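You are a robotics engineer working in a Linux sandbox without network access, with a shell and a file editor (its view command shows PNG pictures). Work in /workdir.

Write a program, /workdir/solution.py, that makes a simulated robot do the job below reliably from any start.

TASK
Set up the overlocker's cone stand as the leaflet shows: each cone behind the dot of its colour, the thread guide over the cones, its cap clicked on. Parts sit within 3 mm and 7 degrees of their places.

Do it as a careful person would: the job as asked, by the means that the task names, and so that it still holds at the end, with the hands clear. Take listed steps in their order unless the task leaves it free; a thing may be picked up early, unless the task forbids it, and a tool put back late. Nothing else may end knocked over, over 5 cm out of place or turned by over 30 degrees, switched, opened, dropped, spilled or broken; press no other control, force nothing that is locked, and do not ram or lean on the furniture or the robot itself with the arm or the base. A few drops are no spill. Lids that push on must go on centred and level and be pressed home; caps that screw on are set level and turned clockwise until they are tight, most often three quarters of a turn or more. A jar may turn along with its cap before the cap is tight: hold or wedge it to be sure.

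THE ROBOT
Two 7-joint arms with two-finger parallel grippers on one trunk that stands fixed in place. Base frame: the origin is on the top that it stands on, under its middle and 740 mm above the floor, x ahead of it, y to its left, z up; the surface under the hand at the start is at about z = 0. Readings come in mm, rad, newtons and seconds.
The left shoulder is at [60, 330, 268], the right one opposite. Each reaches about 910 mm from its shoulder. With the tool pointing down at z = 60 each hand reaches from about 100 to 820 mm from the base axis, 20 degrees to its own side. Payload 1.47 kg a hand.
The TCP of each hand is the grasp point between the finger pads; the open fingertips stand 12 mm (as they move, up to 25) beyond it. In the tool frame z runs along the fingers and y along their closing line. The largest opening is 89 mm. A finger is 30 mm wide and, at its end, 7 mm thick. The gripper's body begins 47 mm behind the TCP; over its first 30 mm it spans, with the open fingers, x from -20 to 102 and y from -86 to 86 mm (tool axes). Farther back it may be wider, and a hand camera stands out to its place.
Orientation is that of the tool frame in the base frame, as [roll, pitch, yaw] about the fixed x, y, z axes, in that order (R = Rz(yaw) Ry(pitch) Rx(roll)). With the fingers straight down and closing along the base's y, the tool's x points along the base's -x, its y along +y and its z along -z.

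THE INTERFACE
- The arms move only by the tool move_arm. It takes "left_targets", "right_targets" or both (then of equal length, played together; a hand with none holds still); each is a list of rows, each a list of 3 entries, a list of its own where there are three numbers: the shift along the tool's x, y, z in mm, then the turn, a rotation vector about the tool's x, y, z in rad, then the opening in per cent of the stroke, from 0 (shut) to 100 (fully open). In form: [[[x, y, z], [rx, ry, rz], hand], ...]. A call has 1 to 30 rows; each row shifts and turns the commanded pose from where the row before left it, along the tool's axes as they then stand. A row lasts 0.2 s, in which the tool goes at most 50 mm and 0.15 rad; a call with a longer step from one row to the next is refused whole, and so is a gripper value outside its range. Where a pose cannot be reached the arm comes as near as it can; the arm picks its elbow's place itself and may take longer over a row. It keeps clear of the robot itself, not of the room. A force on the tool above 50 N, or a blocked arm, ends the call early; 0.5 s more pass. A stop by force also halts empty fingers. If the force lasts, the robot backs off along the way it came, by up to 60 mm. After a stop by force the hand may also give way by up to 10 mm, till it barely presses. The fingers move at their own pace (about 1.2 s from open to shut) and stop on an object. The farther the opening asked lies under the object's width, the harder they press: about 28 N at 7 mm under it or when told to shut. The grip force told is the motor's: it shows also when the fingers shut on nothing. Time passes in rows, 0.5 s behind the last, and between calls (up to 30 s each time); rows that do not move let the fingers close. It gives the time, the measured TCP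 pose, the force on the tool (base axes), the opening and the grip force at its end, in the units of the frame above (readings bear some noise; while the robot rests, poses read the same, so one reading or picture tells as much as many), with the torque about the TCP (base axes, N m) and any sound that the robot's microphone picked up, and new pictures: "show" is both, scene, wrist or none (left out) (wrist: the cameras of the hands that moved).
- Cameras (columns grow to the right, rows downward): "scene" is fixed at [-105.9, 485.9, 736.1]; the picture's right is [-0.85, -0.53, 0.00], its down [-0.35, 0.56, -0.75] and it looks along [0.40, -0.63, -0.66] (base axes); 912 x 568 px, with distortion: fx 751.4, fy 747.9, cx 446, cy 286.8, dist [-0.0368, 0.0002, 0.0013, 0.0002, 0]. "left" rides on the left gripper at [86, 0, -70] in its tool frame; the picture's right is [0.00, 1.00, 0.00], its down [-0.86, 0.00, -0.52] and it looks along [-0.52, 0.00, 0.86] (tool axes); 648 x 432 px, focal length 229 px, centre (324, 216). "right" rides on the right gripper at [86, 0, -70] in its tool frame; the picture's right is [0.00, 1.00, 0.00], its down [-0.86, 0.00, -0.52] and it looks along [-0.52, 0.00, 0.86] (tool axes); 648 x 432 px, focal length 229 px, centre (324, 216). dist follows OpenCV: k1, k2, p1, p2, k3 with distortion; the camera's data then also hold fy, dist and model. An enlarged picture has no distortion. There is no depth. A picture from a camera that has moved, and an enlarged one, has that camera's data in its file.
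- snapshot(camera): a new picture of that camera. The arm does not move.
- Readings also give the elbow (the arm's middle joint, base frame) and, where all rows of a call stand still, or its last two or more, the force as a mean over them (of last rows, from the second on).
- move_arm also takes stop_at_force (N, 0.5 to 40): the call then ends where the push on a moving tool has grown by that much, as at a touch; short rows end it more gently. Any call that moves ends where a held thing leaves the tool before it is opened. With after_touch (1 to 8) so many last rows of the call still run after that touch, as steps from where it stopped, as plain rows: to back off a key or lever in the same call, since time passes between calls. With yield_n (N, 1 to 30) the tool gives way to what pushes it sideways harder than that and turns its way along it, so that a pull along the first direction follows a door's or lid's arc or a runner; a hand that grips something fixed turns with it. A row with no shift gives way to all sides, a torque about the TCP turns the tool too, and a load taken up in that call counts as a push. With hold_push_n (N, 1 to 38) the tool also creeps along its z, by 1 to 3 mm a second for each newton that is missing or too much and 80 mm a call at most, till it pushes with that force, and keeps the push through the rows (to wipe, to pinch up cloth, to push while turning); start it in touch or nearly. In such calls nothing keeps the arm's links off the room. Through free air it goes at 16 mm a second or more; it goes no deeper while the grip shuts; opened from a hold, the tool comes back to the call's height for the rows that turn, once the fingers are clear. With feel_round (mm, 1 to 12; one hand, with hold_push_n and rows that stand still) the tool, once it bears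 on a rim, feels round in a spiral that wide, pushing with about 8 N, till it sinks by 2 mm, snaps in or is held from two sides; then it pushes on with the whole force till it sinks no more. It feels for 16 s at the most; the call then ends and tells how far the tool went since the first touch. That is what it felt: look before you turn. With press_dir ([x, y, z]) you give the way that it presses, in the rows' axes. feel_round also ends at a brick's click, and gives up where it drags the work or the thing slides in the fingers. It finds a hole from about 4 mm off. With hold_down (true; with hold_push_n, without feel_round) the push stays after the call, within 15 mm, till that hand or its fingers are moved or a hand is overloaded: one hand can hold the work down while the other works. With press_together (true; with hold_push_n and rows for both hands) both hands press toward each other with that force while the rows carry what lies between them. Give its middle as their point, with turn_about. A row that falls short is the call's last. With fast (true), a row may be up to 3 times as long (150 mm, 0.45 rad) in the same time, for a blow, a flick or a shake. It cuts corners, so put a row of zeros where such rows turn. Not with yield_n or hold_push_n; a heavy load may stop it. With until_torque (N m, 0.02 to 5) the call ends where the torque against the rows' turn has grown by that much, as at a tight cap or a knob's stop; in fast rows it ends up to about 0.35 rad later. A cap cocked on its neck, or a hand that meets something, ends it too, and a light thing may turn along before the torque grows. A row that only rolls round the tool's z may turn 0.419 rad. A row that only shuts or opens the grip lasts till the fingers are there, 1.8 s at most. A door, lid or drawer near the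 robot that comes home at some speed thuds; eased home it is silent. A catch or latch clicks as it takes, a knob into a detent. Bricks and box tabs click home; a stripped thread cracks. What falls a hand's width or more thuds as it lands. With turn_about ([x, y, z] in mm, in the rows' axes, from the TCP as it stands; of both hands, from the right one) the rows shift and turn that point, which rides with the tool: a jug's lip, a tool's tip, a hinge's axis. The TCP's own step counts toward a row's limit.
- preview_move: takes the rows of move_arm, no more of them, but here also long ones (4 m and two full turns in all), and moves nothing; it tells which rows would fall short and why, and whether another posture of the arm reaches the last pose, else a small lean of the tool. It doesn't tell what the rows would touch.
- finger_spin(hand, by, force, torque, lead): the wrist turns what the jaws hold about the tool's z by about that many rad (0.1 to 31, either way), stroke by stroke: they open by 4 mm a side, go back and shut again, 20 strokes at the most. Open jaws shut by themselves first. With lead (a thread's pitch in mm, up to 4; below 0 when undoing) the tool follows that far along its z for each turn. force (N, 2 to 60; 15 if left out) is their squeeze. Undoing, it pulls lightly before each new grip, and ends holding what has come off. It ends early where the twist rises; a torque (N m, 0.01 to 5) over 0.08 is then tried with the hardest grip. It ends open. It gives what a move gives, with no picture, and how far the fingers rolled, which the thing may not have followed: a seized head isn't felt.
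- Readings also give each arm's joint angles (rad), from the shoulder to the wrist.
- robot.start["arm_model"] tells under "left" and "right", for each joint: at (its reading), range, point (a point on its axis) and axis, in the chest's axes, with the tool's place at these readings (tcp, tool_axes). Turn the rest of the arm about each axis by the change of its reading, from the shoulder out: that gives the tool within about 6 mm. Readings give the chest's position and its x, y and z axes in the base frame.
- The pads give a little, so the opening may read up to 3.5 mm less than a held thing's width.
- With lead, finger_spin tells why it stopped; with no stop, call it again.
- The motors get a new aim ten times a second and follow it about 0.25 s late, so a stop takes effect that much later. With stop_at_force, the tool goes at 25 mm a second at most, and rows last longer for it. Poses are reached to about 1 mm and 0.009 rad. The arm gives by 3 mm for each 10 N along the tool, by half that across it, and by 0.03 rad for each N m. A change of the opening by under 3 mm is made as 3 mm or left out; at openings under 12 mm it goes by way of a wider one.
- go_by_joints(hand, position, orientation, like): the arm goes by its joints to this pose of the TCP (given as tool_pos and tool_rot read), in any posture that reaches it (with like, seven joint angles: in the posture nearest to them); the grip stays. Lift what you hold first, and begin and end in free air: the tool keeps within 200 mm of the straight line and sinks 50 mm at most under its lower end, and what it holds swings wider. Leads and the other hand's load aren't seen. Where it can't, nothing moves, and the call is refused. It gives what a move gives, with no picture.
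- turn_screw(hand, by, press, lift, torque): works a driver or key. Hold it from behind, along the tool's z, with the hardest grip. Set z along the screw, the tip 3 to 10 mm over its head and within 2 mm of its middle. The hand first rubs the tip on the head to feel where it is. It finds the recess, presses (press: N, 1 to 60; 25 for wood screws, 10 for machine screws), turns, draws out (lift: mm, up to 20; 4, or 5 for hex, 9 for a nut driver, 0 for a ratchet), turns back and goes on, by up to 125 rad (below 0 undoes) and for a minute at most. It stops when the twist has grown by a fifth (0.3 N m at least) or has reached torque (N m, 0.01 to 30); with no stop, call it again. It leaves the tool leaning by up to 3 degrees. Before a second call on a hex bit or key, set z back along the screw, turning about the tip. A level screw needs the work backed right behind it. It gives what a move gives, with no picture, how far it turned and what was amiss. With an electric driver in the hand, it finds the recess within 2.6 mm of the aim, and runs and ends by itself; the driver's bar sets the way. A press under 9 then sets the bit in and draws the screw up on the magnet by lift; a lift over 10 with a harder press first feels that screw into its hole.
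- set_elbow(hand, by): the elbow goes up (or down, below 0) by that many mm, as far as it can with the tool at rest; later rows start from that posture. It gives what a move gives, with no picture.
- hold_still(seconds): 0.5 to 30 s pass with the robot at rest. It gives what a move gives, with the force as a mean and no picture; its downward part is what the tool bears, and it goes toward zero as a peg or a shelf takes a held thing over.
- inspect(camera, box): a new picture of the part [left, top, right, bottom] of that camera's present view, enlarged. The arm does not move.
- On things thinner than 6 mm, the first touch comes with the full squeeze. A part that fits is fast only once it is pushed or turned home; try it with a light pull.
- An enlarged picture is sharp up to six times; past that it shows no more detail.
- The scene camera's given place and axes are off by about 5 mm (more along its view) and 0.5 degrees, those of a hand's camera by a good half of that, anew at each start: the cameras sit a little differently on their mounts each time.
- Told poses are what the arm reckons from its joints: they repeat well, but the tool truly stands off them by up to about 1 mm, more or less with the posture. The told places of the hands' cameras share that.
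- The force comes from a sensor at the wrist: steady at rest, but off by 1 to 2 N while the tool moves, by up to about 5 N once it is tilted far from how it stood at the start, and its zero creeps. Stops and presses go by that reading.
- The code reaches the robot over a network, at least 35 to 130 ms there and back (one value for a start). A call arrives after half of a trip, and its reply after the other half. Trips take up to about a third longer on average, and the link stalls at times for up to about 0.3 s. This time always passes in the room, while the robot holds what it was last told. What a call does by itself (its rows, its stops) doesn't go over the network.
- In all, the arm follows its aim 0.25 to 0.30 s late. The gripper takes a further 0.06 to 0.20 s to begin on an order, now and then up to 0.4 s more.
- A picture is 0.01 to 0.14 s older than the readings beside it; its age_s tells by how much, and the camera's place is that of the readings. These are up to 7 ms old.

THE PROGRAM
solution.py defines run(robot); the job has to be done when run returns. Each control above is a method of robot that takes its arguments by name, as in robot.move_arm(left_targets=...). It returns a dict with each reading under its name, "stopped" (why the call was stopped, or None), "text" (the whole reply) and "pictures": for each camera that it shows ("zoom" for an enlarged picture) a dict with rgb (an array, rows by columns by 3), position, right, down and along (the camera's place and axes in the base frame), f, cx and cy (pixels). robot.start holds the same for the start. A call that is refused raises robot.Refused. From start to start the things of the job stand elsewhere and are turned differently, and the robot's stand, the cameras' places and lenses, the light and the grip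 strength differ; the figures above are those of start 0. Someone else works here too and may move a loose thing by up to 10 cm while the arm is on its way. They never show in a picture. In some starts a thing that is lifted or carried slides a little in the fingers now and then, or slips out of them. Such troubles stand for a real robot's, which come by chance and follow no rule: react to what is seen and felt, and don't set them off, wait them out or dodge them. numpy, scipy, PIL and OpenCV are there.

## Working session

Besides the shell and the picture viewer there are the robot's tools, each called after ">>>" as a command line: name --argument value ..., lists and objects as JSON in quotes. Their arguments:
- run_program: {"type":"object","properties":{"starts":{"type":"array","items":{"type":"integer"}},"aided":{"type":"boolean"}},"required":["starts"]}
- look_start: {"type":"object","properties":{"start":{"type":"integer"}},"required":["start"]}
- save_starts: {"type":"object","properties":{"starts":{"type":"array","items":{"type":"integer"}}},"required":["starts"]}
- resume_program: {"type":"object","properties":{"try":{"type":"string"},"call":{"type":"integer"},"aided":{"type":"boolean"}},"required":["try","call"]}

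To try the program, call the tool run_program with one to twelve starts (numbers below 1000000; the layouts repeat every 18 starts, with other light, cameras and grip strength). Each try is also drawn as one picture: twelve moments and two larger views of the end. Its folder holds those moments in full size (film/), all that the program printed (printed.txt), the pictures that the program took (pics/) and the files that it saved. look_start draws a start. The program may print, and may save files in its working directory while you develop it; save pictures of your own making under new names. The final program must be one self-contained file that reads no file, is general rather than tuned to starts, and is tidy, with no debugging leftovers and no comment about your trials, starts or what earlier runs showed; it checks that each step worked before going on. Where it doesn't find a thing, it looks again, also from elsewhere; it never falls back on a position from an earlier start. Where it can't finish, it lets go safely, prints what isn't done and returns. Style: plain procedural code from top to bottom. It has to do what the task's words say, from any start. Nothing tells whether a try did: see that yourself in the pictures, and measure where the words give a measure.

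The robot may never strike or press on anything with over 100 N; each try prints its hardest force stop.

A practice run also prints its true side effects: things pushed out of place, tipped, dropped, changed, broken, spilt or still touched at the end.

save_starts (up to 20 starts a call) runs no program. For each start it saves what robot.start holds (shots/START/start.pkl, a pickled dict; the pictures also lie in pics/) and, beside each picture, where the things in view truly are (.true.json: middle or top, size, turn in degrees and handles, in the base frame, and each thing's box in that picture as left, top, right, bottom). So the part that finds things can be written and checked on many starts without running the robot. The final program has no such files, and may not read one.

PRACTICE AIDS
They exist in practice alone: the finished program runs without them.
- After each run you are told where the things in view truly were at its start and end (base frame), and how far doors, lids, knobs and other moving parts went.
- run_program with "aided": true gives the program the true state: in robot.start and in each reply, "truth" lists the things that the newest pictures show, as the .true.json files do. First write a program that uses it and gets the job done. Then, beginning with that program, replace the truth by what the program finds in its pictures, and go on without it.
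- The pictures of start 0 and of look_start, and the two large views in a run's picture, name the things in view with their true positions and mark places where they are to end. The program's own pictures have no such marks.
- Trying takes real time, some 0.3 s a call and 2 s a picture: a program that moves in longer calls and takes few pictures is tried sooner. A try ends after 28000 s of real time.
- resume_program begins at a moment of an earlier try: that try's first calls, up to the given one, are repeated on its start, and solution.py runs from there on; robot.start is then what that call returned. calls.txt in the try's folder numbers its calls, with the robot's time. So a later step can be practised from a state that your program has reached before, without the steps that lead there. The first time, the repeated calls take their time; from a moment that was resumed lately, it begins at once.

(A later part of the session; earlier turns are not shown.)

```bash
cd /workdir && cat src/c3_look.py
```

```text
# ---------------------------------------------------------------- looking

REACH = (-150, -1000), (800, 1000)          # the corners of the area that is searched
OVERVIEW = {'right': (-1.25, -0.35, 0.55), 'left': (-0.75, 0.15)}       # bearings to look from
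PARTS = ([('cone', colour, 1) for colour in COLOURS]
         + [(kind, None, count) for kind, count in (('holder', 4), ('guide', 1), ('felt', 4), ('thick mast', 1),
                                                    ('thin mast', 1), ('pin', 4), ('cap', 1))])


def look(job, hand):
    return view_of(job, hand, job.robot.snapshot(camera=hand))


def look_thoroughly(job, hand):
    """A picture, and enlargements of the part of it that lies ahead of the fingers."""
    boxes = [[30, 20, 354, 236], [294, 20, 618, 236]]
    return [look(job, hand)] + [view_of(job, hand, job.robot.inspect(camera=hand, box=box)) for box in boxes]


def look_closely(job, hand, points, margin):
    """An enlarged picture of these points, with a margin in mm around them."""
    wide = job.lenses[hand]
    wide.camera = tool_pose(job, hand) @ wide.on_tool @ job.mounts[hand]
    pixels, scale = project(wide, points)
    low, high = (pixels - margin * scale[:, None]).min(axis=0), (pixels + margin * scale[:, None]).max(axis=0)
    frame = np.array(wide.rgb.shape[1::-1])
    half = frame / 2 * np.clip(((high - low) / frame).max(), 1 / 6, 1)
    centre = np.clip((low + high) / 2, half, frame - half)
    box = [int(edge) for edge in (*(centre - half), *(centre + half))]
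    return view_of(job, hand, job.robot.inspect(camera=hand, box=box))


def head(item):
    """Points on as much of a part as a close look takes in."""
    points = SKINS[item.kind]
    top = [0, 0, HANDLING[item.kind].height]
    reach = 62 if item.kind == 'guide' else 70 if 'mast' in item.kind and lean(item.pose) < 0.5 else 999
    return moved(item.pose, points[np.linalg.norm(points - top, axis=1) < reach])


def overview(job, variant):
    """Pictures of the whole table from high up; each variant takes them from other places."""
    views = []
    for hand, angles in OVERVIEW.items():
        for angle in angles:
            twist = np.pi + (0, 1.3, -1.3)[variant % 3]
            pose = around(hand, angle + 0.2 * (variant % 2), 380, max(340, job.tallest + 90), twist)
            job.opening[hand] = STROKE
            travel(job, hand, pose, False)
            set_fingers(job, hand, STROKE)
            views += look_thoroughly(job, hand) if variant else [look(job, hand)]
    return views


def round_the_plate(job, hand):
    """Pictures of the plate from two heights and from all sides."""
    spot = min((job.plate.pose @ shift(0, y) for y in (-76, -38, 0, 38, 76)), key=lambda pose: abs(radius(hand, pose) - 400))
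    views = []
    for z, twist in ((240, 0.6), (190, 0.6), (190, 2.2), (240, np.pi), (190, -2.2), (190, -0.6), (240, -1.5)):
        pose = around(hand, bearing(hand, spot), radius(hand, spot), spot[2, 3] + z, twist)
        if posture(hand, pose, False):
            travel(job, hand, pose, False)
            views.append(look(job, hand))
    line(job, hand, shift(z=60) @ job.aim[hand])
    return views


def measure_mat(job, views):
    """Finds the mat anew, now that the plate and the cameras are known."""
    job.built = [job.plate]
    job.mat.pose = (hunches(job, views, ground_grid(job, *REACH), 'mat', 'olive', 0, 1) + [job.mat.pose])[0]
    fit(views, job.mat, job.built, job.mat.pose, (3, 3, 0.1, 0, 0, 0.01), (20, 20, 0))
    job.built = [job.mat, job.plate]


def table_in(job, views):
    """The outline of the table top: the patch of its colour that lies round the mat."""
    grid = ground_grid(job, *REACH)
    on_mat = cv2.dilate((grid[..., 2] > 0).astype(np.uint8), np.ones((21, 21)))
    wood = on_mat | (votes(job, views, grid, 'table', [0]) > 0.6)
    _, patches = cv2.connectedComponents(cv2.erode(wood, np.ones((7, 7))))
    top = np.vstack([grid[patches == patches[grid[..., 2] > 0].max()],
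                     moved(job.mat.pose, CORNERS['mat'] * [1.6, 1.2, 0])])
    return cv2.convexHull(top[:, :2].astype(np.float32))


def leaflet_in(job, views):
    """Points on the leaflet: the sheet that leans away behind the mat. It is placed by the paper's near edge."""
    x, y = np.meshgrid(np.arange(215, 345, CELL), np.arange(-420, 420, CELL))
    grid = moved(job.plate.pose, np.dstack([x, y, np.zeros_like(x)])) * [1, 1, 0]
    paper = cv2.blur(votes(job, views, grid, 'white', [0]), (3, 3)) > 0.5
    rows = np.flatnonzero(paper.any(axis=1))
    if len(rows) < 20:
        return np.zeros((0, 3))
    near, along = x[rows, paper[rows].argmax(axis=1)], y[rows, 0]
    slant = max(np.linspace(-0.15, 0.15, 31), key=lambda slant: np.sum(
        np.abs(near - slant * along - np.median(near - slant * along)) < 4))
    ahead = near - slant * along
    ends = along[np.abs(ahead - np.median(ahead)) < 8][[0, -1]]
    up, side = np.reshape(np.meshgrid(np.arange(0, 260, 16), np.arange(ends[0] - 4, ends[1] + 12, 12)), (2, -1))
    return moved(job.plate.pose, np.c_[np.median(ahead) + slant * side + 0.5 * up, side, up]) - [0, 0, job.plate.pose[2, 3]]


def dots_in(job, views):
    """The colours of the plate's dots, in the order of the pins."""
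    hues = {'red': (1, 0.17), 'blue': (-0.3, 0.9), 'green': (-0.9, -0.4), 'yellow': (0.17, -1)}
    seen = []
    for y in SLOTS:
        points = moved(job.plate.pose, disc(3, PLATE, DOT, y)[::5])
        seen.append(sum((sample(log_colours(view.rgb) - job.whites[view.hand], project(view, points)[0][None])
                         [0, in_sight(view, points, []), :2]).sum(axis=0) for view in views))
    return max(permutations(COLOURS), key=lambda order: sum(unit(hue) @ hues[name] for hue, name in zip(seen, order)))


def take_note(job, views, low, high):
    """Brings the list of loose parts up to date with these pictures, between two corners of the table."""
    for item in job.things:
        inside = (middle(item)[:2] > low).all() and (middle(item)[:2] < high).all()
        if inside and TINT_OF.get(item.kind) != 'steel' and fill(job, views, item) < 0.4:
            forget(job, item)
    grid = ground_grid(job, low, high)
    for kind, colour, count in PARTS:
        is_wanted = job.wanted == (kind, colour)
        known = [item for item in job.things if not (is_wanted and is_doubtful(job, item))] + job.built
        missing = count - sum((item.kind, item.colour) == (kind, colour) for item in known)
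        if missing > 0:
            job.things += find(job, views, grid, kind, colour, missing, homes(job, kind) + [job.seat] * is_wanted)
    take_stock(job)


def find_stands(job, views):
    """Finds the wooden stands that parts come in. The guide hides its rests, so they are found by way of it."""
    corners = moved(job.mat.pose, CORNERS['mat'])
    grid = ground_grid(job, corners.min(axis=0), corners.max(axis=0))
    for kind in ('rack', 'tall block', 'low block'):
        job.built += find(job, views, grid, kind)
    places = hunches(job, views, grid + [0, 0, REST], 'guide', 'white', 0, 3)
    job.built += [thing('rests', shift(z=-REST) @ guide.pose) for guide in find(job, views, grid, 'guide', places=places)]


def get_bearings(job):
    """Finds the fixed things, calibrates both hand cameras on the plate, and finds the parts."""
    for hand in SHOULDERS:
        job.lenses[hand] = view_of(job, hand, job.robot.start)
        job.lenses[hand].on_tool = inverse(tool_pose(job, hand)) @ job.lenses[hand].camera
    views, job.table = [], np.float32(oblong(*np.ptp(REACH, axis=0), 0, *np.mean(REACH, axis=0))[:, :2])
    for variant in range(3):
        views += overview(job, variant)
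        own = [view for view in views if view.hand == 'right']
        balance(job, 'right', own)
        job.built = []
        for kind in ('mat', 'plate'):
            job.built += find(job, own, ground_grid(job, *REACH), kind)
        if len(job.built) == 2:
            break
    else:
        raise Mishap('the mat and the base plate are not to be seen')
    job.mat, job.plate = job.built
    for hand in ('left', 'right'):
        views += round_the_plate(job, hand)
        own = [view for view in views if view.hand == hand]
        calibrate(job, hand, own)
        balance(job, hand, own)
    measure_mat(job, views)
    job.table, job.clutter, job.dots = table_in(job, views), leaflet_in(job, views), dots_in(job, views)
    job.wall = job.table[..., 0].max()
    find_stands(job, views)
    take_note(job, views, *REACH)


def survey(job, variant):
    take_note(job, overview(job, variant), *REACH)


def look_around(job, hand):
    """Searches the table under the hand from three sides."""
    spot, views = job.aim[hand], []
    set_fingers(job, hand, STROKE)
    distance = np.clip(radius(hand, spot), 300, job.wall - 220)
    for twist in (sideways(job, hand), np.pi, -sideways(job, hand)):
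        pose = around(hand, bearing(hand, spot), distance, max(260, job.tallest + 80), twist)
        travel(job, hand, pose, False)
        views += look_thoroughly(job, hand)
    take_note(job, views, spot[:2, 3] - 400, spot[:2, 3] + 400)


def look_again(job, plan):
    """Checks from above that the things around a part are as they were. Returns whether the part is."""
    spot = middle(plan.item)
    take_note(job, [look(job, plan.hand)], spot[:2] - 200, spot[:2] + 200)
    for item in job.things:
        if item.kind == plan.item.kind and np.linalg.norm(middle(item) - spot) < 10:
            item.pose, plan.item = plan.item.pose, item
            return True
    return False


def is_wrong_side_up(job, hand, view, guide):
    """Whether a fallen guide is fitted with the wrong face up. Only the holes in its upper face have eyelets."""
    upright = lean(guide.pose) < np.pi / 2
    offsets = np.array(list(product(np.arange(-3, 3.1, 0.3), np.arange(-3, 3.1, 0.3), [0])))
    scores = []
    for y in SLOTS:
        rims = moved(guide.pose, disc(4.6, 10 * upright, -SOCKET, y)[:, None] + offsets)
        if in_sight(view, rims[:, len(offsets) // 2], beside(job, guide)).all():
            scores.append(np.median(rim_strength(look_closely(job, hand, rims[:, 0], 10), rims), axis=0).max())
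    return bool(scores) and (np.mean(scores) > 0.3) != upright


def fit_upright(job, views, rod):
    """Fits a standing pin or mast from a few places along the line of sight, as a hole behind it can pass for its top."""
    ahead = unit((middle(rod) - views[0].camera[:3, 3]) * [1, 1, 0])
    trials = [thing(rod.kind, shift(*size * ahead) @ rod.pose) for size in (0, -3, 3, -6, 6)]
    for trial in trials:
        slack = (0.5, 0.5, 0.2, 0.02, 0.02, 0.05)
        trial.score = fit(views, trial, beside(job, rod), trial.pose @ shift(z=10), slack) - 0.03 * (trial is not trials[0])
    best = max(trials, key=lambda trial: trial.score)
    rod.pose, rod.score = best.pose, best.score


def measure_loose(job, hand, item):
    """Measures a loose part from close by. Returns whether it is there; if not, it is forgotten."""
    forget(job, item)
    expected = thing(item.kind, item.pose)
    views = [look_closely(job, hand, head(item), 18)]
    is_astray = item.kind == 'guide' and not is_at_home(job, item)
    if is_astray:
        views.append(look(job, hand))
    lies_free = item.kind in STANDS_ALONE or lean(item.pose) > 0.9
    if is_rod(item):
        fit_rod(job, views, item)
    else:
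        settle(job, views, item, 15, lies_free)
    if not lies_free:
        fit_upright(job, views, item)
    elif item.score < 0.62 and not is_rod(item):
        unsettle(job, views, item, expected.pose)
    if item.kind == 'cap' or item.kind in ('felt', 'holder') and item.score < 0.55:
        rethink(job, views, item)
    item.score *= credit(job, views, item)
    if lies_free and item.score < 0.55:
        grid = ground_grid(job, middle(expected)[:2] - 120, middle(expected)[:2] + 120)
        for other in find(job, views, grid, item.kind, item.colour):
            if other.score > item.score + 0.03:
                item.pose, item.score = other.pose, other.score
    if item.kind == 'cap' and is_reversed(views[0], item, expected.pose):
        item.pose = end_for_end(item)
    if is_astray and is_wrong_side_up(job, hand, views[1], item):
        item.pose = end_for_end(item)
        settle(job, views, item, 4, True, True)
    if item.score > 0.42:
        job.things.append(item)
    else:
        job.refuted.append(expected)
    take_stock(job)
    return item.score > 0.42


def measure_grip(job, plan, jolted=False):
    """Measures how the held part lies in the fingers.

    One picture tells little along its line of sight, so the part is taken to have slid outward,
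    or to have been gripped off its middle, or to have swung after a jolt, but not all at once.
    """
    tool, kind = tool_pose(job, plan.hand), plan.item.kind
    squeezed = job.now[plan.hand + '_grip_width'] / 54 if kind == 'felt' else 1
    start, pads = tool @ np.diag([1, squeezed, 1, 1]) @ inverse(plan.grip), tool @ shift(z=15)
    points = head(thing(kind, start)) if kind == 'guide' else moved(start, SKINS[kind])
    views = [look_closely(job, plan.hand, points, 14)]

    def trial(handicap, change, slack, span):
        held = thing(kind, change_in(pads, change) @ start)
        held.score = fit(views, held, [], pads, slack, span) - handicap
        return held

    in_line = plan.grip[2, 2] < -0.98
    tight, loose = (0.006, 0.025, 0.004), (3, 1, 3, 0.01, 0.08, 0.01)
    trials = [trial(0.002 * z, (0, 0, z, 0, 0, 0), (0.4, 1, 4, *tight), (0, 2.4, 7)) for z in (0, 11, 22)]
    trials += [trial(0.05, (x, 0, 1, 0, 0, 0), (3, 1, 0.3, *tight), (2.4, 2.4, 0)) for x in (-5, 0, 5)]
    if jolted or not in_line:
        trials += [trial(0.04, (0, 0, 0, 0, swing, 0), (0.4, 1, 1, *tight), (0, 2.4, 2.4)) for swing in (-0.1, -0.05, 0.05, 0.1)]
    if not in_line:
        trials.append(trial(0, np.zeros(6), loose, (6, 0, 12)))
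    if max(held.score for held in trials) < 0.55 and (jolted or not in_line):
        trials += [trial(0.1 + 0.05 * in_line, (0, 0, 0, 0, swing, 0), loose, (18, 0, 14)) for swing in (0, 0.2, -0.2, 0.45, -0.45)]
    held = max(trials, key=lambda held: held.score)
    if held.score > 0.36:
        plan.grip = plan.grip @ inverse(tool) @ start @ inverse(held.pose) @ tool


def fit_pin(job, views, pin, slot, others):
    """Fits a pin in the plate, where it can lean any way within the play of its hole."""
    pivot = seat_of(job, 'pin', slot) @ shift(z=10)
    trials = [thing('pin', pivot @ turn(*tilt) @ shift(z=-10)) for tilt in [(0, 0, 0), *disc(0.04, 0)[::5]]]
    for trial in trials:
        trial.score = fit(views, trial, others, pivot, (0.4, 0.4, 0.1, 0.02, 0.02, 0))
    best = max(trials, key=lambda trial: trial.score - 0.3 * lean(trial.pose))
    pin.pose, pin.score = best.pose, best.score


def fit_guide(job, views, guide, others):
    """Fits the guide on its masts, which lean with it."""
    guide.score = fit(views, guide, others, guide.pose, (2, 2, 0.2, 0.015, 0.015, 0.01), (8, 8, 0))
    foot = seat_of(job, 'thick mast', 0)
    x, y, z = moved(inverse(foot), guide.pose[:3, 3])
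    job.fitted['thin mast', 0].pose = foot @ turn(-y / z, x / z) @ shift(z=FOOT['thin mast'])


def measure_seat(job, plan, slot):
    """Measures what the held part is to go on, as its hand sees it from where it is."""
    hand, kind = plan.hand, plan.item.kind
    held = thing(kind, tool_pose(job, hand) @ inverse(plan.grip))
    seat = seat_of(job, kind, slot)
    mouth = moved(seat, disc(18, HANDLING[kind].depth))
    base = job.fitted.get((RESTS_ON[kind], slot))
    if RESTS_ON[kind] in ('plate', 'pin'):
        mark = disc(42, PLATE, -8, SLOTS[slot]) if kind == 'cone' else disc(4, PLATE, DOT, SLOTS[slot])
        points = mouth if kind == 'thick mast' else np.vstack([mouth, moved(job.plate.pose, mark)])
        views = [look_closely(job, hand, points, 12)]
        before = job.plate.pose
        fit(views, job.plate, beside(job, job.plate) + [held], seat, (2, 2, 0.1, 0, 0, 0.002), (5, 5, 0))
        for item in job.fitted.values():
            item.pose = job.plate.pose @ inverse(before) @ item.pose
        if base:
            fit_pin(job, views, base, slot, beside(job, base) + [held])
    else:
        views = [look_closely(job, hand, np.vstack([mouth, mouth - [0, 0, 35]]), 14)]
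        if kind == 'cap':
            guide = job.fitted['guide', 0]
            fit_guide(job, views, guide, beside(job, guide) + [held])
        else:
            fit(views, base, beside(job, base) + [held], base.pose @ shift(z=10), (1.5, 1.5, 0.1, 0.015, 0.015, 0.01), (7, 7, 0))
    job.seat = seat_of(job, kind, slot)


def sits(job, hand, placed, slot):
    """Whether a part that was let go shows in its place; its pose is then the measured one."""
    play = 8 if placed.kind == 'guide' else 3
    if placed.kind == 'guide':
        placed.pose = change_in(placed.pose, SAG) @ placed.pose
    seat = middle(placed)
    views = [look_closely(job, hand, head(placed), 10 + play)]
    if placed.kind == 'pin':
        fit_pin(job, views, placed, slot, beside(job, placed))
    elif placed.kind == 'guide':
        fit_guide(job, views, placed, beside(job, placed))
    else:
        placed.score = fit(views, placed, beside(job, placed), placed.pose, (0.75, 0.75, 0.2, 0.015, 0.015, 0.01), (3, 3, 0))
    return placed.score > (0.38 if placed.kind == 'guide' else 0.48) and np.linalg.norm(middle(placed) - seat) < play + 1
```

```bash
cd /workdir && cat src/d_plan.py
```

```text
# ---------------------------------------------------------------- choosing how to take and place a part

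POST = np.vstack([disc(1, z) for z in range(0, 331, 30)])


def take_stock(job):
    """Gathers the points that the hands keep clear of."""
    job.skins = [(item, moved(item.pose, SKINS[item.kind])) for item in job.things + job.built if item.kind != 'mat']
    job.tallest = max([points[:, 2].max() for _, points in job.skins] + [150.0])


def obstacles(job, hand, pose, without):
    """The points of everything near a pose, and those of what the robot stands on."""
    points = np.vstack([points for item, points in job.skins if item is not without] + [job.clutter])
    sizes = {'left': 125, 'right': 125, 'trunk': 75, hand: 62}
    bases = np.vstack([POST * [size, size, 1] + [*FEET[name], 0] for name, size in sizes.items()])
    return [group[np.linalg.norm(group[:, :2] - pose[:2, 3], axis=1) < 300] for group in (points, bases)]


def hand_clearances(tool, opening, tip, points):
    """The gaps between the points and the hand's pieces, each taken with all that lies behind it."""
    half = opening / 2
    # lowest x, highest x, half width in y, front z
    pieces = np.array([[-15, 15, half + 8, tip], [-15, 15, half + 15, tip - 8], [-18, 18, half + 28, -15],
                       [-18, 18, half + 44, -35], [-22, 102, 50, -47], [-56, 102, 55, -77]]).T[:, :, None]
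    x, y, z = moved(inverse(tool), points).T
    outside = np.maximum([np.maximum(pieces[0] - x, x - pieces[1]), np.abs(y) - pieces[2], z - pieces[3]], 0)
    return np.linalg.norm(outside, axis=0).min(axis=1, initial=100)


def grips(kind, pose, askew):
    """Poses of the tool in a part's frame. The hand is in line with the part, or else askew."""
    handling, upright, upended = HANDLING[kind], lean(pose) < 0.9, lean(pose) > 2.3
    pinch = DOWN @ shift(z=-fingertips(handling.width))
    over = shift(z=handling.height) @ turn(x=np.pi)
    frames = [(over if upended else np.eye(4)) @ turn(z=yaw) for yaw in [0] + [np.pi] * (handling.sides == 1)]
    # The fingertips reach past the part's axis, but their corners stay off the ground both while it
    # lies and while it stands. A cap that has rolled up to the mat is taken from above the mat's edge.
    if not askew:
        options = [(0, 0)] if upright else []
    elif upright:
        options = [(pitch, 9) for pitch in (0.3, 0.55, 0.8) if kind in STANDS_ALONE]
    elif kind == 'guide':
        options = [(0, 0)] + [(pitch, 9) for pitch in (0.3, 0.55, 0.78, 1.02, 1.12)]
    else:
        options = [(pitch, min(9, handling.girth / 2 - 1.2 - 15 * abs(np.cos(pitch))))
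                   for pitch in (0.55, 0.8, 1.05, 1.3, 1.57, 1.85, 2.1)]
        options += {'cap': [(1.57, 1.8)], 'felt': [(1.05, 0)]}.get(kind, [])
    for pitch, beyond in options:
        height = max(0.5, handling.tips - 2 * pitch if upright else handling.waist) + 15 * np.sin(pitch)
        for sign, frame in product((1, -1) if pitch else (0,), frames):
            yield frame @ shift(-sign * beyond, 0, height) @ turn(y=sign * pitch) @ pinch
    # What is hemmed in can also be lifted out: the guide by its bar, a stubby part by its upturned foot or its two ends.
    if askew and kind == 'guide':
        for y, yaw in product((-95, -35, 35, 95), (np.pi / 2, -np.pi / 2)):
            yield frames[0] @ shift(-SOCKET, y, 1.5 + 4 * upended) @ turn(z=yaw) @ pinch
    elif askew and upended and kind in ('holder', 'cap'):
        yield shift(z=13) @ turn(x=np.pi) @ pinch
    elif askew and not upright and kind in ('holder', 'cap'):
        for beyond in (7, -0.15 * handling.girth):
            yield shift(0, beyond, handling.height / 2) @ turn(x=np.pi / 2) @ pinch


def hang_of(grip):
    return max(25.0, np.linalg.norm(grip[:3, 3]))


def is_off_the_ground(job, tool, opening, tip):
    corners = moved(tool, np.vstack([oblong(30, 14, tip), oblong(30, opening + 15, tip - 0.5),
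                                     oblong(143, 100, -45, 32.5), oblong(162, 110, -80, 23)]))
    return (corners[:, 2] > ground(job, corners, 2.5) - 0.5).all()


def stances(job, hand, kind, pose, grip, without=None, near=None):
    """The best way in each of the arm's two postures to hold a part that is at this pose.

    With `near`, only ways in which the tool is turned about like that pose count.
    """
    handling = HANDLING[kind]
    points, bases = obstacles(job, hand, pose, without)
    # What a part rests on, or an upright one sits round, stays between the fingers.
    x, y, z = moved(inverse(pose), points).T
    off_axis = np.hypot(x, y) - handling.width / 2
    between = off_axis < 6 if lean(pose) < 0.1 else (off_axis < 1) & (z < 5) & (lean(pose) < 0.9)
    around_it = np.vstack([points[~between], bases])
    tall = points[points[:, 2] > 60]
    tip = fingertips(handling.width)
    # A round part that lies is taken with the closing line about level.
    first = np.arctan2(pose[2, 1], pose[2, 0]) if not handling.sides and abs(pose[2, 2]) < 0.8 else 0
    best = {}
    for spin in first + np.linspace(0, 2 * np.pi, handling.sides or 36, endpoint=False):
        tool = pose @ turn(z=spin) @ grip
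        if tool[2, 2] > -0.4 or abs(tool[2, 1]) > 0.55 or near is not None and np.abs(tool - near)[:3, :3].max() > 0.45:
            continue
        arms = [(flipped, arm, high) for flipped in (False, True) if (arm := posture(hand, tool, flipped))
                and (high := posture(hand, raised(job, tool, hang_of(grip)), flipped))]
        way_down = [shift(z=z) @ tool for z in (0, 30, 60, 100, 150)[:1 if tool[2, 2] < -0.98 else 5]]
        for opening in (handling.wide, handling.narrow) if arms else ():
            gaps = np.min([hand_clearances(above, opening, tip, around_it) for above in way_down], axis=0)
            if gaps.min() > (4 if opening == handling.wide else 1) and is_off_the_ground(job, tool, opening, tip):
                break
        else:
            continue
        for flipped, arm, high in arms:
            joints = arm.wrist - np.outer([0, 70, 140], arm.forearm)
            room = np.r_[gaps, np.linalg.norm(tall[:, None] - joints, axis=2).min(initial=arm.wrist[2]) - 55]
            roll = arm.angles[6]
            cost = (np.sum(12 / room) + 6 * (opening == handling.narrow) + flipped * (1 + 7 * (radius(hand, tool) > 280))
                    + (max(0, 270 - radius(OTHER[hand], tool)) / 20) ** 2
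                    + (max(0, high.span - 560) / 20) ** 2 + (max(0, 200 - arm.span) / 12) ** 2
                    + (3 * max(0, abs(roll) - 2.2)) ** 2 + 0.2 * abs(roll - job.now[hand + '_joint angles'][6])
                    + 20 * (np.pi - lean(tool)) ** 2 + 40 * abs(tool[2, 1]) * (lean(pose) > 0.9))
            cost += 40 * sum((hand, flipped) == arm_barred and apart(tool, barred) < 25
                             and np.abs(tool - barred)[:3, :3].max() < 0.4 for arm_barred, barred in job.barred)
            has_room = room.min() > 1 and max(tool[0, 3], arm.wrist[0] - 50) < job.wall - 140
            if has_room and (flipped not in best or cost < best[flipped].cost):
                best[flipped] = SimpleNamespace(cost=cost, tool=tool, spin=spin, flipped=flipped, opening=opening)
    return best


def stands_up(kind, grip):
    """Whether a part can be stood on the mat in this grip."""
    return kind in STANDS_ALONE and grip[2, 2] < -0.45


def clear_places(job, plan, rests, seat):
    """Poses that have room for a part, the handiest first: in its wooden stand, or on the mat in one of these rests."""
    kind, others = plan.item.kind, [(item, points) for item, points in job.skins if item is not plan.item]
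    length, width, top = CORNERS['mat'].max(axis=0) - [38, 38, 0]
    spots = moved(job.mat.pose, [[x, y, top] for x in np.linspace(-length, length, 7) for y in np.linspace(-width, width, 25)])
    taken = KDTree(np.vstack([points[:, :2] for _, points in others]))
    detour = sum(np.linalg.norm(spots[:, :2] - pose[:2, 3], axis=1) for pose in (plan.item.pose, seat))
    spots = spots[np.argsort(detour / 20 - np.minimum(taken.query(spots[:, :2])[0], 70))]
    poses = [home for home in homes(job, kind)
             if kind in TOPS and job.tries < 5 and all(apart(home, item.pose) > 10 for item in job.things)]
    for pose in [shift(*spot) @ rest for spot in [*spots[:12], *spots[12::1 if kind == 'guide' else 3]] for rest in rests]:
        points = moved(pose, SKINS[kind][::3])
        if taken.query(points[:, :2])[0].min() > 12 and np.ptp(ground(job, points)) < 1:
            poses.append(pose)
    for pose in poses:
        if put := stances(job, plan.hand, kind, pose, plan.grip, plan.item).get(plan.take.flipped):
            yield pose, put


def stays_upended(kind, grip):
    """Whether a part in this grip can only be put down again upside down."""
    return grip[2, 2] > (0.7 if kind == 'guide' else 0.98)


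def rests_in(kind, grip):
    """The ways in which a part can be let go on the mat in this grip.

    It is a little tipped where the camera would touch down. A guide that was upside down is
    swung over till it falls on its right side.
    """
    if stands_up(kind, grip):
        rests = [resting(kind, 0 if kind == 'cone' or grip[2, 0] > -0.65 else 0.3)]
    elif stays_upended(kind, grip):
        rests = [resting(kind, np.pi)]
    elif kind == 'guide':
        rests = [shift(z=15) @ resting(kind, -1)]
    else:
        rests = [resting(kind, tip) for tip in RESTS[kind] if 1 < tip < 2 and kind != 'felt']
    return [turn(z=yaw) @ rest for rest in rests
            for yaw in np.arange(8 if kind == 'guide' or abs(rest[2, 2]) < 0.99 else 1) * np.pi / 4]


def fallen(kind, pose):
    """Where a part that is let go in this pose comes to rest."""
    if kind == 'guide' and 0.9 < lean(pose) < 1.1:
        bar = moved(pose, MIDDLES[kind])
        return shift(*bar[:2], CORNERS['mat'][:, 2].max()) @ turn(z=heading(pose)) @ shift(SOCKET + 5)
    return pose


def stopover(job, plan, seat):
    """A clear place on the mat to set a part down, from where it can go on; None if there is none."""
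    kind, skins, options = plan.item.kind, job.skins, []
    job.skins = [(item, points) for item, points in skins if item is not plan.item]
    for pose, put in clear_places(job, plan, rests_in(kind, plan.grip), seat):
        onward = plan_part(job, [thing(kind, fallen(kind, pose), score=1)], seat, plan.stops - 1)
        if onward:
            options.append((put.cost + onward.cost, pose))
        if len(options) * plan.stops ** 2 >= 4:
            break
    job.skins = skins
    return min(options, key=lambda option: option[0], default=(0, None))[1]


def ways(job, items, seat, askew):
    """All ways to take one of these like things, each with the stance at the seat if it gets there."""
    plans, puts = [], {}
    either_way = [(item, end_for_end(item)) for item in items if item.kind in ('pin', 'felt') and lean(item.pose) > 0.9]
    for item, pose in [(item, item.pose) for item in items] + either_way:
        kind = item.kind
        for hand, grip in product(SHOULDERS, grips(kind, pose, askew)):
            for take in stances(job, hand, kind, pose, grip, item).values():
                key = hand, grip.tobytes()
                if key not in puts and not (askew and kind in STANDS_ALONE):
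                    puts[key] = stances(job, hand, kind, seat @ shift(z=HANDLING[kind].short), grip, item)
                put = puts.get(key, {}).get(take.flipped)
                stops = 0 if put else 1 + (kind not in COMES_IN and not stands_up(kind, grip)) + stays_upended(kind, grip)
                cost = (take.cost + (put.cost if put else 70 * stops) + 6 * (job.at_work != {hand})
                        + 5 * (take.flipped != is_flipped(job, hand)) + 200 * max(0, DOUBTFUL - item.score))
                plans.append(SimpleNamespace(cost=cost, item=item, pose=pose, hand=hand, grip=grip, take=take, put=put,
                                             stops=stops))
    return plans


def plan_part(job, items, seat, stops=3):
    """The cheapest plan to bring one of these like things to the seat with at most so many stops, or None.

    The wrist cannot turn over with a load. A thing that cannot be taken in a way that reaches the
    seat gets a plan with no `put` but a `stop`: a better place, where it is set down first.
    """
    plans = ways(job, items, seat, False)
    if not any(plan.cost < 60 for plan in plans) and (stops or items and items[0].kind not in STANDS_ALONE):
        plans += ways(job, items, seat, True)
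    for plan in sorted((plan for plan in plans if plan.cost < 260), key=lambda plan: plan.cost):
        plan.stop = stopover(job, plan, seat) if 0 < plan.stops <= stops else None
        if plan.put or plan.stop is not None:
            return plan
    return None


def plan_clearing(job, items):
    """A plan to set aside a loose part that keeps the hands from these things; None if that would not help."""
    def gap(other):
        return min((np.linalg.norm(middle(item) - middle(other)) for item in items), default=np.inf)

    things = job.things
    near = sorted((other for other in things if other.kind in STANDS_ALONE and 0 < gap(other) < 150), key=gap)
    job.things = [other for other in things if all(other is not neighbour for neighbour in near)]
    take_stock(job)
    helps = near and plan_part(job, items, job.seat)
    job.things = things
    take_stock(job)
    for other in near if helps else ():
        for plan in sorted(ways(job, [other], other.pose, False), key=lambda plan: plan.cost):
            for pose, _ in clear_places(job, plan, [np.eye(4)], other.pose):
                if gap(thing(other.kind, pose)) > 160:
                    plan.put, plan.stop = None, pose
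                    return plan
    return None


def plan_drag(job, item):
    """How a corner of the shut fingertips in a hemmed-in felt's hole can draw it to where it can be taken, or None."""
    points, _ = obstacles(job, 'left', item.pose, item)
    under = (np.linalg.norm(points[:, :2] - middle(item)[:2], axis=1) < 25) & (points[:, 2] < middle(item)[2] + 6)
    higher = KDTree(points[points[:, 2] > points[under, 2].max(initial=item.pose[2, 3]) + 3, :2])
    pokes = [shift(z=HANDLING['felt'].height) @ turn(0.35 * side, pitch) @ DOWN
             @ shift(15 * np.sign(pitch), 6 * side, -fingertips(0)) for pitch in (0.35, -0.35, 0.55) for side in (1, -1)]
    starts = [(hand, stance) for hand in SHOULDERS for poke in pokes
              for stance in stances(job, hand, 'fingertips', item.pose, poke, item).values()]
    for way in np.vstack([disc(size, 0)[::5] for size in (30, 45, 65)]):
        path = middle(item) + np.outer([0.3, 0.6, 1], way)
        options = [SimpleNamespace(cost=stance.cost, hand=hand, take=stance, way=way) for hand, stance in starts
                   if hand_clearances(shift(*way) @ stance.tool, 0, fingertips(0), points).min() > 3]
        goal = thing('felt', shift(*way) @ item.pose, score=1)
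        if options and higher.query(path[:, :2])[0].min() > 26 and plan_part(job, [goal], job.seat):
            return min(options, key=lambda option: option.cost)
    return None


def plan_shove(job, item):
    """How the shut fingertips can push a fallen part into the open, or None. A felt on its edge is pushed over."""
    points, _ = obstacles(job, 'left', item.pose, item)
    own, others, is_felt = moved(item.pose, SKINS[item.kind]), KDTree(points), item.kind == 'felt'
    centre, options = middle(item), []
    for way in np.outer([1, -1], unit(item.pose[:3, 2] * [1, 1, 0])) if is_felt else disc(1, 0)[::2]:
        if room_at(job, centre + 60 * way) < 20 or ground(job, centre[None] + 30 * way) > own[:, 2].min() + 3:
            continue
        room = np.mean([min(30, others.query(own + size * way)[0].min()) for size in (10, 20, 30, 45)])
        behind = np.max((centre - own[np.abs(np.cross(own - centre, way)[:, 2]) < 16]) @ way) + 19
        start = shift(*centre - behind * way + [0, 0, 22 if is_felt else 11])
        for hand, pitch in product(SHOULDERS, (0, 0.3, -0.3)):
            for stance in stances(job, hand, 'fingertips', start, turn(y=pitch) @ DOWN @ shift(z=-fingertips(0)), item).values():
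                if all(hand_clearances(shift(*size * way) @ stance.tool, 0, fingertips(0), points).min() > 3
                       for size in (18, 36, 55)):
                    options.append(SimpleNamespace(cost=stance.cost - 3 * room, hand=hand, take=stance, way=55 * way))
    return min(options, key=lambda option: option.cost, default=None)
```

```bash
cd /workdir; ls
```

```text
__pycache__
build.sh
dev
pics
runs
shots
solution.py
src
start0
tmp
```

View /workdir/start0/pics/000_scene.png

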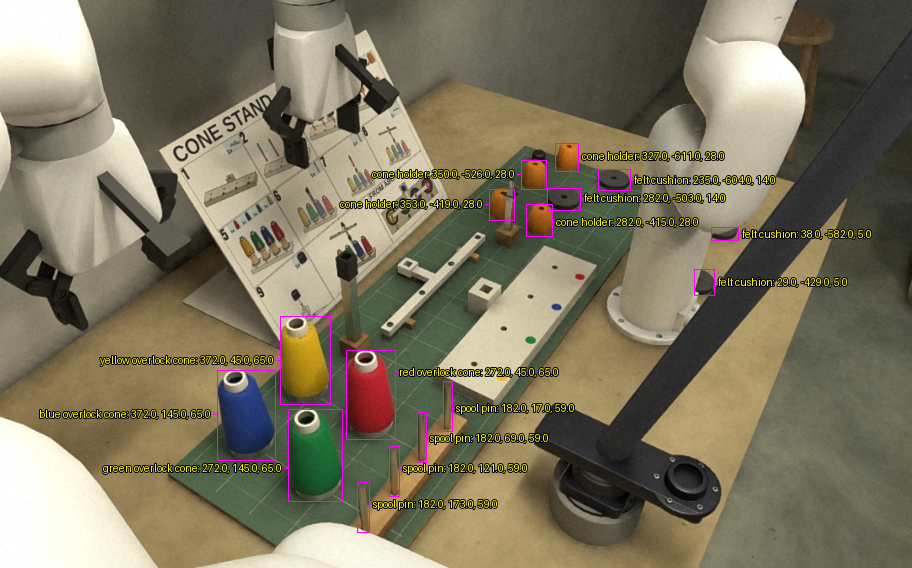

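```bash
cd /workdir && ls runs | awk -F_ '{print $1}' | uniq -c | tr '\n' ' '; echo; for d in runs/00[89]_* runs/01[0-4]_*; do echo "--- $d"; grep -n -i "hold_push\|push" $d/calls.txt | tail -12 | cut -c1-220; done 2>/dev/null | head -120
```

```text
      1 002       1 003       1 004       1 005       1 006       1 007       1 008       1 009       1 010       3 011       1 012       3 013       4 014       1 015       1 016       1 017       8 018       1 019       4 020       6 021       8 022       1 023       1 024       8 025       8 027       8 029       8 030       8 031       8 032       8 033       8 034       8 035       8 036       8 037       8 038       8 039       8 040 
--- runs/008_start0
--- runs/009_start0
--- runs/010_start0
--- runs/011_start0
--- runs/011_start18
--- runs/011_start36
--- runs/012_start0
--- runs/013_start0
--- runs/013_start11
--- runs/013_start14
--- runs/014_start0
--- runs/014_start11
--- runs/014_start14
--- runs/014_start7
```

```bash
cd /workdir && ls dev; cat src/z_dev.py src/z_rec.py
```

```text
brief.sh
cal0.py
cal1.py
ends.py
exp_drop.py
exp_probe.py
first.py
inj.sh
kin.py
lg.sh
meas.py
mock.py
mont.py
plantest.py
pt2.py
recal.py
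rp.py
shape.py
sub.py
sum.sh
t1.py
t2.py
t3.py
t4.py
t_cap.py
t_fill.py
t_gb.py
t_gf.py
t_grip.py
t_guide.py
t_map.py
t_mask.py
t_mat.py
t_mc.py
t_mem.py
t_pin.py
t_plan.py
t_rests.py
t_rod.py
t_steel.py
touches.py
vis.py
vis0.py
x1.py
x10.py
x2.py
x3.py
x4.py
x5.py
x6.py
x7.py
x8.py
x9.py
xlib.py
xlib2.py


# ---- dev wrapper
import builtins,traceback,time
_log=open('log.txt','w')
np.set_printoptions(precision=1,suppress=True,linewidth=200)
import sys
def print(*a):
    builtins.print(*a,file=_log,flush=True); e=sys.exc_info()[1]
    if e is not None and not isinstance(e,Mishap) and 'Refused' not in type(e).__name__: builtins.print('BUG',traceback.format_exc()[-700:],file=_log,flush=True)
class _Limit(BaseException): pass
_KNOWN=('time','text','pictures','truth','arm_model','stopped','head pan, tilt')
class _Spy:
    def __init__(s,r): s.r=r; s.n=0; s.start=r.start; s.Refused=r.Refused
    def __getattr__(s,name):
        def f(**k):
            s.n+=1; h=k.get('hand') or k.get('camera') or ('left' if 'left_targets' in k else 'right')
            try: r=getattr(s.r,name)(**k)
            except s.r.Refused as e: _REP.append(None); print('#%d REFUSED'%s.n,name,str(e)[:200],np.array(k.get('position',0))); raise
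            _REP.append(_pack(r))
            if name=='preview_move':
                if 'every row' not in r['text']: print('#%d preview'%s.n,r['text'][:250])
            elif name not in('snapshot','inspect','hold_still'):
                ex={a:b for a,b in r.items() if not a.startswith(('left_','right_','chest','right joints','left joints','stopped in')) and a not in _KNOWN}
                opt={a:b for a,b in k.items() if a in('stop_at_force','hold_push_n','feel_round','yield_n')}
                print('   #%d %.0fs %s %s'%(s.n,r['time'],h[0],'J' if name=='go_by_joints' else 'm'),np.array(r[h+'_tool_pos']),'F',np.array(r[h+'_contact_force']),'w',r[h+'_grip_width'],r[h+'_gripper_force'],list(opt.values()) or '',np.array(r[h+'_joint angles']) if name=='go_by_joints' else '',(r['stopped'] or '')[:90].replace('the force on the tool changed by as much as was asked','touch'),ex or '')
            return r
        return f
_run,_take,_fit,_carry=run,take,fit_part,carry
def take(job,plan):
    print(' take',_d(plan.item),plan.hand,'cost %.0f'%plan.cost,'flip',plan.take.flipped,'put' if plan.put else 'stop %s L%.1f'%(plan.stop[:3,3],lean(plan.stop)),'toollean %.2f pitch %.2f'%(np.pi-lean(plan.take.tool),np.arctan2(-plan.grip[0,2],-plan.grip[2,2])),'ENDS'*int(abs(plan.grip[2,1])>.9))
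    return _take(job,plan)
_DROPS=set(); _GD=[0]; _drag=drag_out
def drag_out(job,item): print(' DRAG',_d(item)); r=_drag(job,item); print(' dragged',r); return r
def carry(job,plan,pose):
    key=(plan.item.kind,sum(k==plan.item.kind for k,_ in job.fitted))
    for mode in ('way','seat'):
      if key+(mode,) in _DROPS and plan.put:
        _DROPS.discard(key+(mode,)); hand=plan.hand; goal=raised(job,plan.put.tool,hang_of(plan.grip))
        if mode=='way':
            k=_RNG.integers(-1,4) if key[0]!='guide' else -1
            try:
                if k>=0: swing(job,hand,arc(hand,job.aim[hand],goal,plan.take.flipped,5)[k],plan.take.flipped)
            except Mishap: pass
            d=unit((goal[:3,3]-job.aim[hand][:3,3])*[1,1,0])*_RNG.uniform(20,90)*(k>=0)+[*_RNG.normal(0,4,2),5]; st=45
            if key[0]=='guide':
                _GD[0]+=1
                if _GD[0]<2: _DROPS.add(key+(mode,))
                job.held=None; job.opening[hand]=_RNG.uniform(21.3,22.2); v=_RNG.normal(0,3,3)*[1,1,0]+[0,0,1]
                try: job.now=job.robot.move_arm(**{hand+'_targets':[[v.tolist(),[0,0,0],job.opening[hand]/STROKE*100]]*4})
                except Exception as e: print(e)
                job.aim[hand]=tool_pose(job,hand); d=[0,0,5]
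        else:
            _carry(job,plan,pose); line(job,hand,shift(*_RNG.normal(0,9,2),-15)@job.aim[hand]); d=[*_RNG.normal(0,2,2),0]; st=.7
        job.held=None; job.opening[hand]=HANDLING[key[0]].wide
        try: line(job,hand,shift(*d)@job.aim[hand]@turn(0,*_RNG.normal(0,.05,2)),step=st)
        except Mishap: pass
        job.held=plan; print('INJECTED DROP',key,mode,job.aim[hand][:3,3]); raise Mishap('it slipped out of the fingers')
    return _carry(job,plan,pose)
_adv=advance; _TP=[0]; LIMIT=450
def advance(job,slot):
    if job.now['time']-_TP[0]>LIMIT: raise _Limit('DEV TIME LIMIT')
    return _adv(job,slot)
def fit_part(job,kind,slot):
    _TP[0]=job.now['time']
    print('==',kind,slot,'real %.0f cpu %.0f'%(time.time()-_T0,time.process_time()))
    if not INJECT: return _fit(job,kind,slot)
    need={'cone':'holder','holder':'felt','cap':'guide'}.get(kind,RESTS_ON[kind])
    if need!='plate' and (need,slot) not in job.fitted: print('SKIPPED',kind,slot); return True
    try: ok=_fit(job,kind,slot)
    except _Limit: ok=False; print('CRASH',traceback.format_exc()[-400:])
    if not ok: print('FAILED',kind,slot); stand_clear(job); job.held=None
    return True
def run(robot):
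    global _RNG
    _RNG=np.random.default_rng(int(robot.start['pictures']['left']['rgb'].sum()))
    if INJECT: _DROPS.update(INJECT(_RNG))
    try: _run(_Spy(robot))
    except _Limit: print('CRASH limit')
INJECT=None


# ---- dev recording
import pickle,time,copy
_REP=[]; _N=[0]; _T0=time.time()
def _pack(r):
    r=dict(r)
    if r.get('pictures'): r['pictures']={k:dict(p,rgb=cv2.imencode('.png',p['rgb'],[cv2.IMWRITE_PNG_COMPRESSION,1])[1]) for k,p in r['pictures'].items()}
    return r
def _state(job):
    s=SimpleNamespace(**{k:v for k,v in vars(job).items() if k not in('robot','skins','lenses','now')})
    s.now={k:v for k,v in job.now.items() if k!='pictures'}
    s.lenses={h:SimpleNamespace(f=v.f,centre=v.centre,on_tool=v.on_tool,rgb=np.zeros((432,648,0))) for h,v in job.lenses.items()}
    return s
def _d(it): return '%s%s(%.0f,%.0f,%.0f)%s s%.2f'%(it.kind,'/'+it.colour[0] if it.colour else '',*middle(it),' L%.2f'%lean(it.pose) if lean(it.pose)>.06 else '',it.score)
def _rv(T): return (Rotation.from_matrix(T[:3,:3]).as_rotvec()*100).round(1)
def _recorded(name):
    f=globals()[name]
    def g(job,*a):
        _N[0]+=1; n=_N[0]; before=pickle.dumps((_state(job),a)); _REP.clear(); old=list(job.things); t0=time.process_time()
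        g0=a[0].grip if name=='measure_grip' else None; s0=job.seat; p0=a[1].pose if name in('measure_loose','sits') else None
        out=None
        try: out=f(job,*a); return out
        finally:
            pickle.dump(dict(name=name,before=before,replies=list(_REP),start=_pack(job.robot.start) if name=='get_bearings' else None),open('v%03d_%s.pkl'%(n,name),'wb'))
            if name=='measure_grip': d=inverse(g0)@a[0].grip; m='d %s r %s s%.2f'%(d[:3,3],_rv(d),_S[0])
            elif name=='measure_seat': d=inverse(s0)@seat_of(job,a[0].item.kind,a[1]); m='d %s r %s s%s'%(d[:3,3],_rv(d),['%.2f'%s for s in _S[::-1][:2]])
            elif p0 is not None: d=inverse(p0)@a[1].pose; m='%s d %s r %s %s'%(_d(a[1]),d[:3,3],_rv(d),out)
            else: m=' '.join(['-'+_d(i) for i in old if not any(i is j for j in job.things)]+['+'+_d(i) for i in job.things if not any(i is j for j in old)])
            if name in('measure_loose','sits','measure_grip','look_around','survey'):
                T=[t for r in _REP if r for t in (r.get('truth') or [])]; w=job.wanted
                T={tuple(t['centre']):t for t in T if _NAME[w[0]] in t['name'] and (not w[1] or w[1] in t['name'])}
                it=a[1] if p0 is not None else thing(w[0],tool_pose(job,a[0].hand)@inverse(a[0].grip)) if name=='measure_grip' else None
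                if it and T:
                    c=moved(it.pose,(CORNERS[it.kind].min(axis=0)+CORNERS[it.kind].max(axis=0))/2); t=min(T.values(),key=lambda t:np.linalg.norm(c-t['centre']))
                    m+=' ERR %s tilt %.0f/%s'%(c-t['centre'],np.degrees(lean(it.pose)),t['tilt'])
                    if name=='sits': m+=' TRUE %s'%(list(map(int,t['centre'])),)
                elif T: m+=' TRUE '+' '.join('%s/%s'%(tuple(map(int,k)),t['tilt']) for k,t in T.items() if not any(b.kind==w[0] and np.linalg.norm(middle(b)[:2]-k[:2])<8 for b in job.built))
            if name=='get_bearings': m+=' BUILT '+' '.join(_d(i) for i in job.built)+' %s %s'%(getattr(job,'dots',''),{h:M[:3,3] for h,M in job.mounts.items()})
            print('  v%03d %s [%.0fs] %s'%(n,name,time.process_time()-t0,m)); _S.clear()
    globals()[name]=g
_NAME={'pin':'spool pin','felt':'felt','holder':'holder','cone':'overlock cone','thick mast':'thick','thin mast':'thin','guide':'guide','cap':'cap'}
_S=[]; _fit0=fit
def fit(*a,**k):
    s=_fit0(*a,**k); _S.append(s); return s
for _n in 'get_bearings survey look_around look_again measure_loose measure_grip measure_seat sits'.split(): _recorded(_n)
```

```bash
cd /workdir && grep -n -i "hold_push\|push(" dev/x*.py | cut -c1-230 | head -40; ls runs/011_start0 runs/012_start0; tail -50 runs/012_start0/printed.txt | cut -c1-200
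```

```text
dev/x10.py:13:    for f in (4,8,12,16): push(h,f,n=6)
dev/x10.py:16:    for f in (8,16,22,30,36): push(h,f,n=6)
dev/x6.py:16:            push(h,12,feel_round=4)
dev/x6.py:18:        push(h,20)
dev/x9.py:12:    if st: push(h,f,feel_round=4)
dev/x9.py:14:    push(h,15,n=6); push(h,25,n=6)
dev/x9.py:33:    for f in (4,8,12,16,22,30): push(h,f,n=6); print(S['r']['text'][-300:])
dev/xlib2.py:44:def push(h,f,n=5,**kw):
dev/xlib2.py:45:    S['r']=S['robot'].move_arm(**{h+'_targets':[[[0,0,0],[0,0,0],G[h]]]*n},hold_push_n=f,**kw); brief(h,'push %s %s'%(f,kw)); AIM[h]=pose(h)
dev/xlib2.py:116:    if st: push(h,f,feel_round=4)
runs/011_start0:
calls.txt
cap1.pkl
cap1.png
cap2.pkl
cap2.png
capdone.pkl
capdone.png
caph.pkl
caph.png
caphu.pkl
caphu.png
capover.pkl
capover.png
film
film.png
guide1.pkl
guide1.png
guide2.pkl
guide2.png
guidedone.pkl
guidedone.png
guideover.pkl
guideover.png
guideoverw.pkl
guideoverw.png
log.txt
pics
printed.txt
side.pkl
side.png
solution.py
thick0.pkl
thick0.png
thick1.pkl
thick1.png
thick2.pkl
thick2.png
thickdone.pkl
thickdone.png
thickover.pkl
thickover.png
thickoverw.pkl
thickoverw.png
thin1.pkl
thin1.png
thin2.pkl
thin2.png
thindone.pkl
thindone.png
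thinover.pkl
thinover.png
thinoverw.pkl
thinoverw.png

runs/012_start0:
calls.txt
capdone.pkl
capdone.png
capover.pkl
capover.png
capset.pkl
capset.png
film
film.png
log.txt
pics
printed.txt
side.pkl
side.png
solution.py
```

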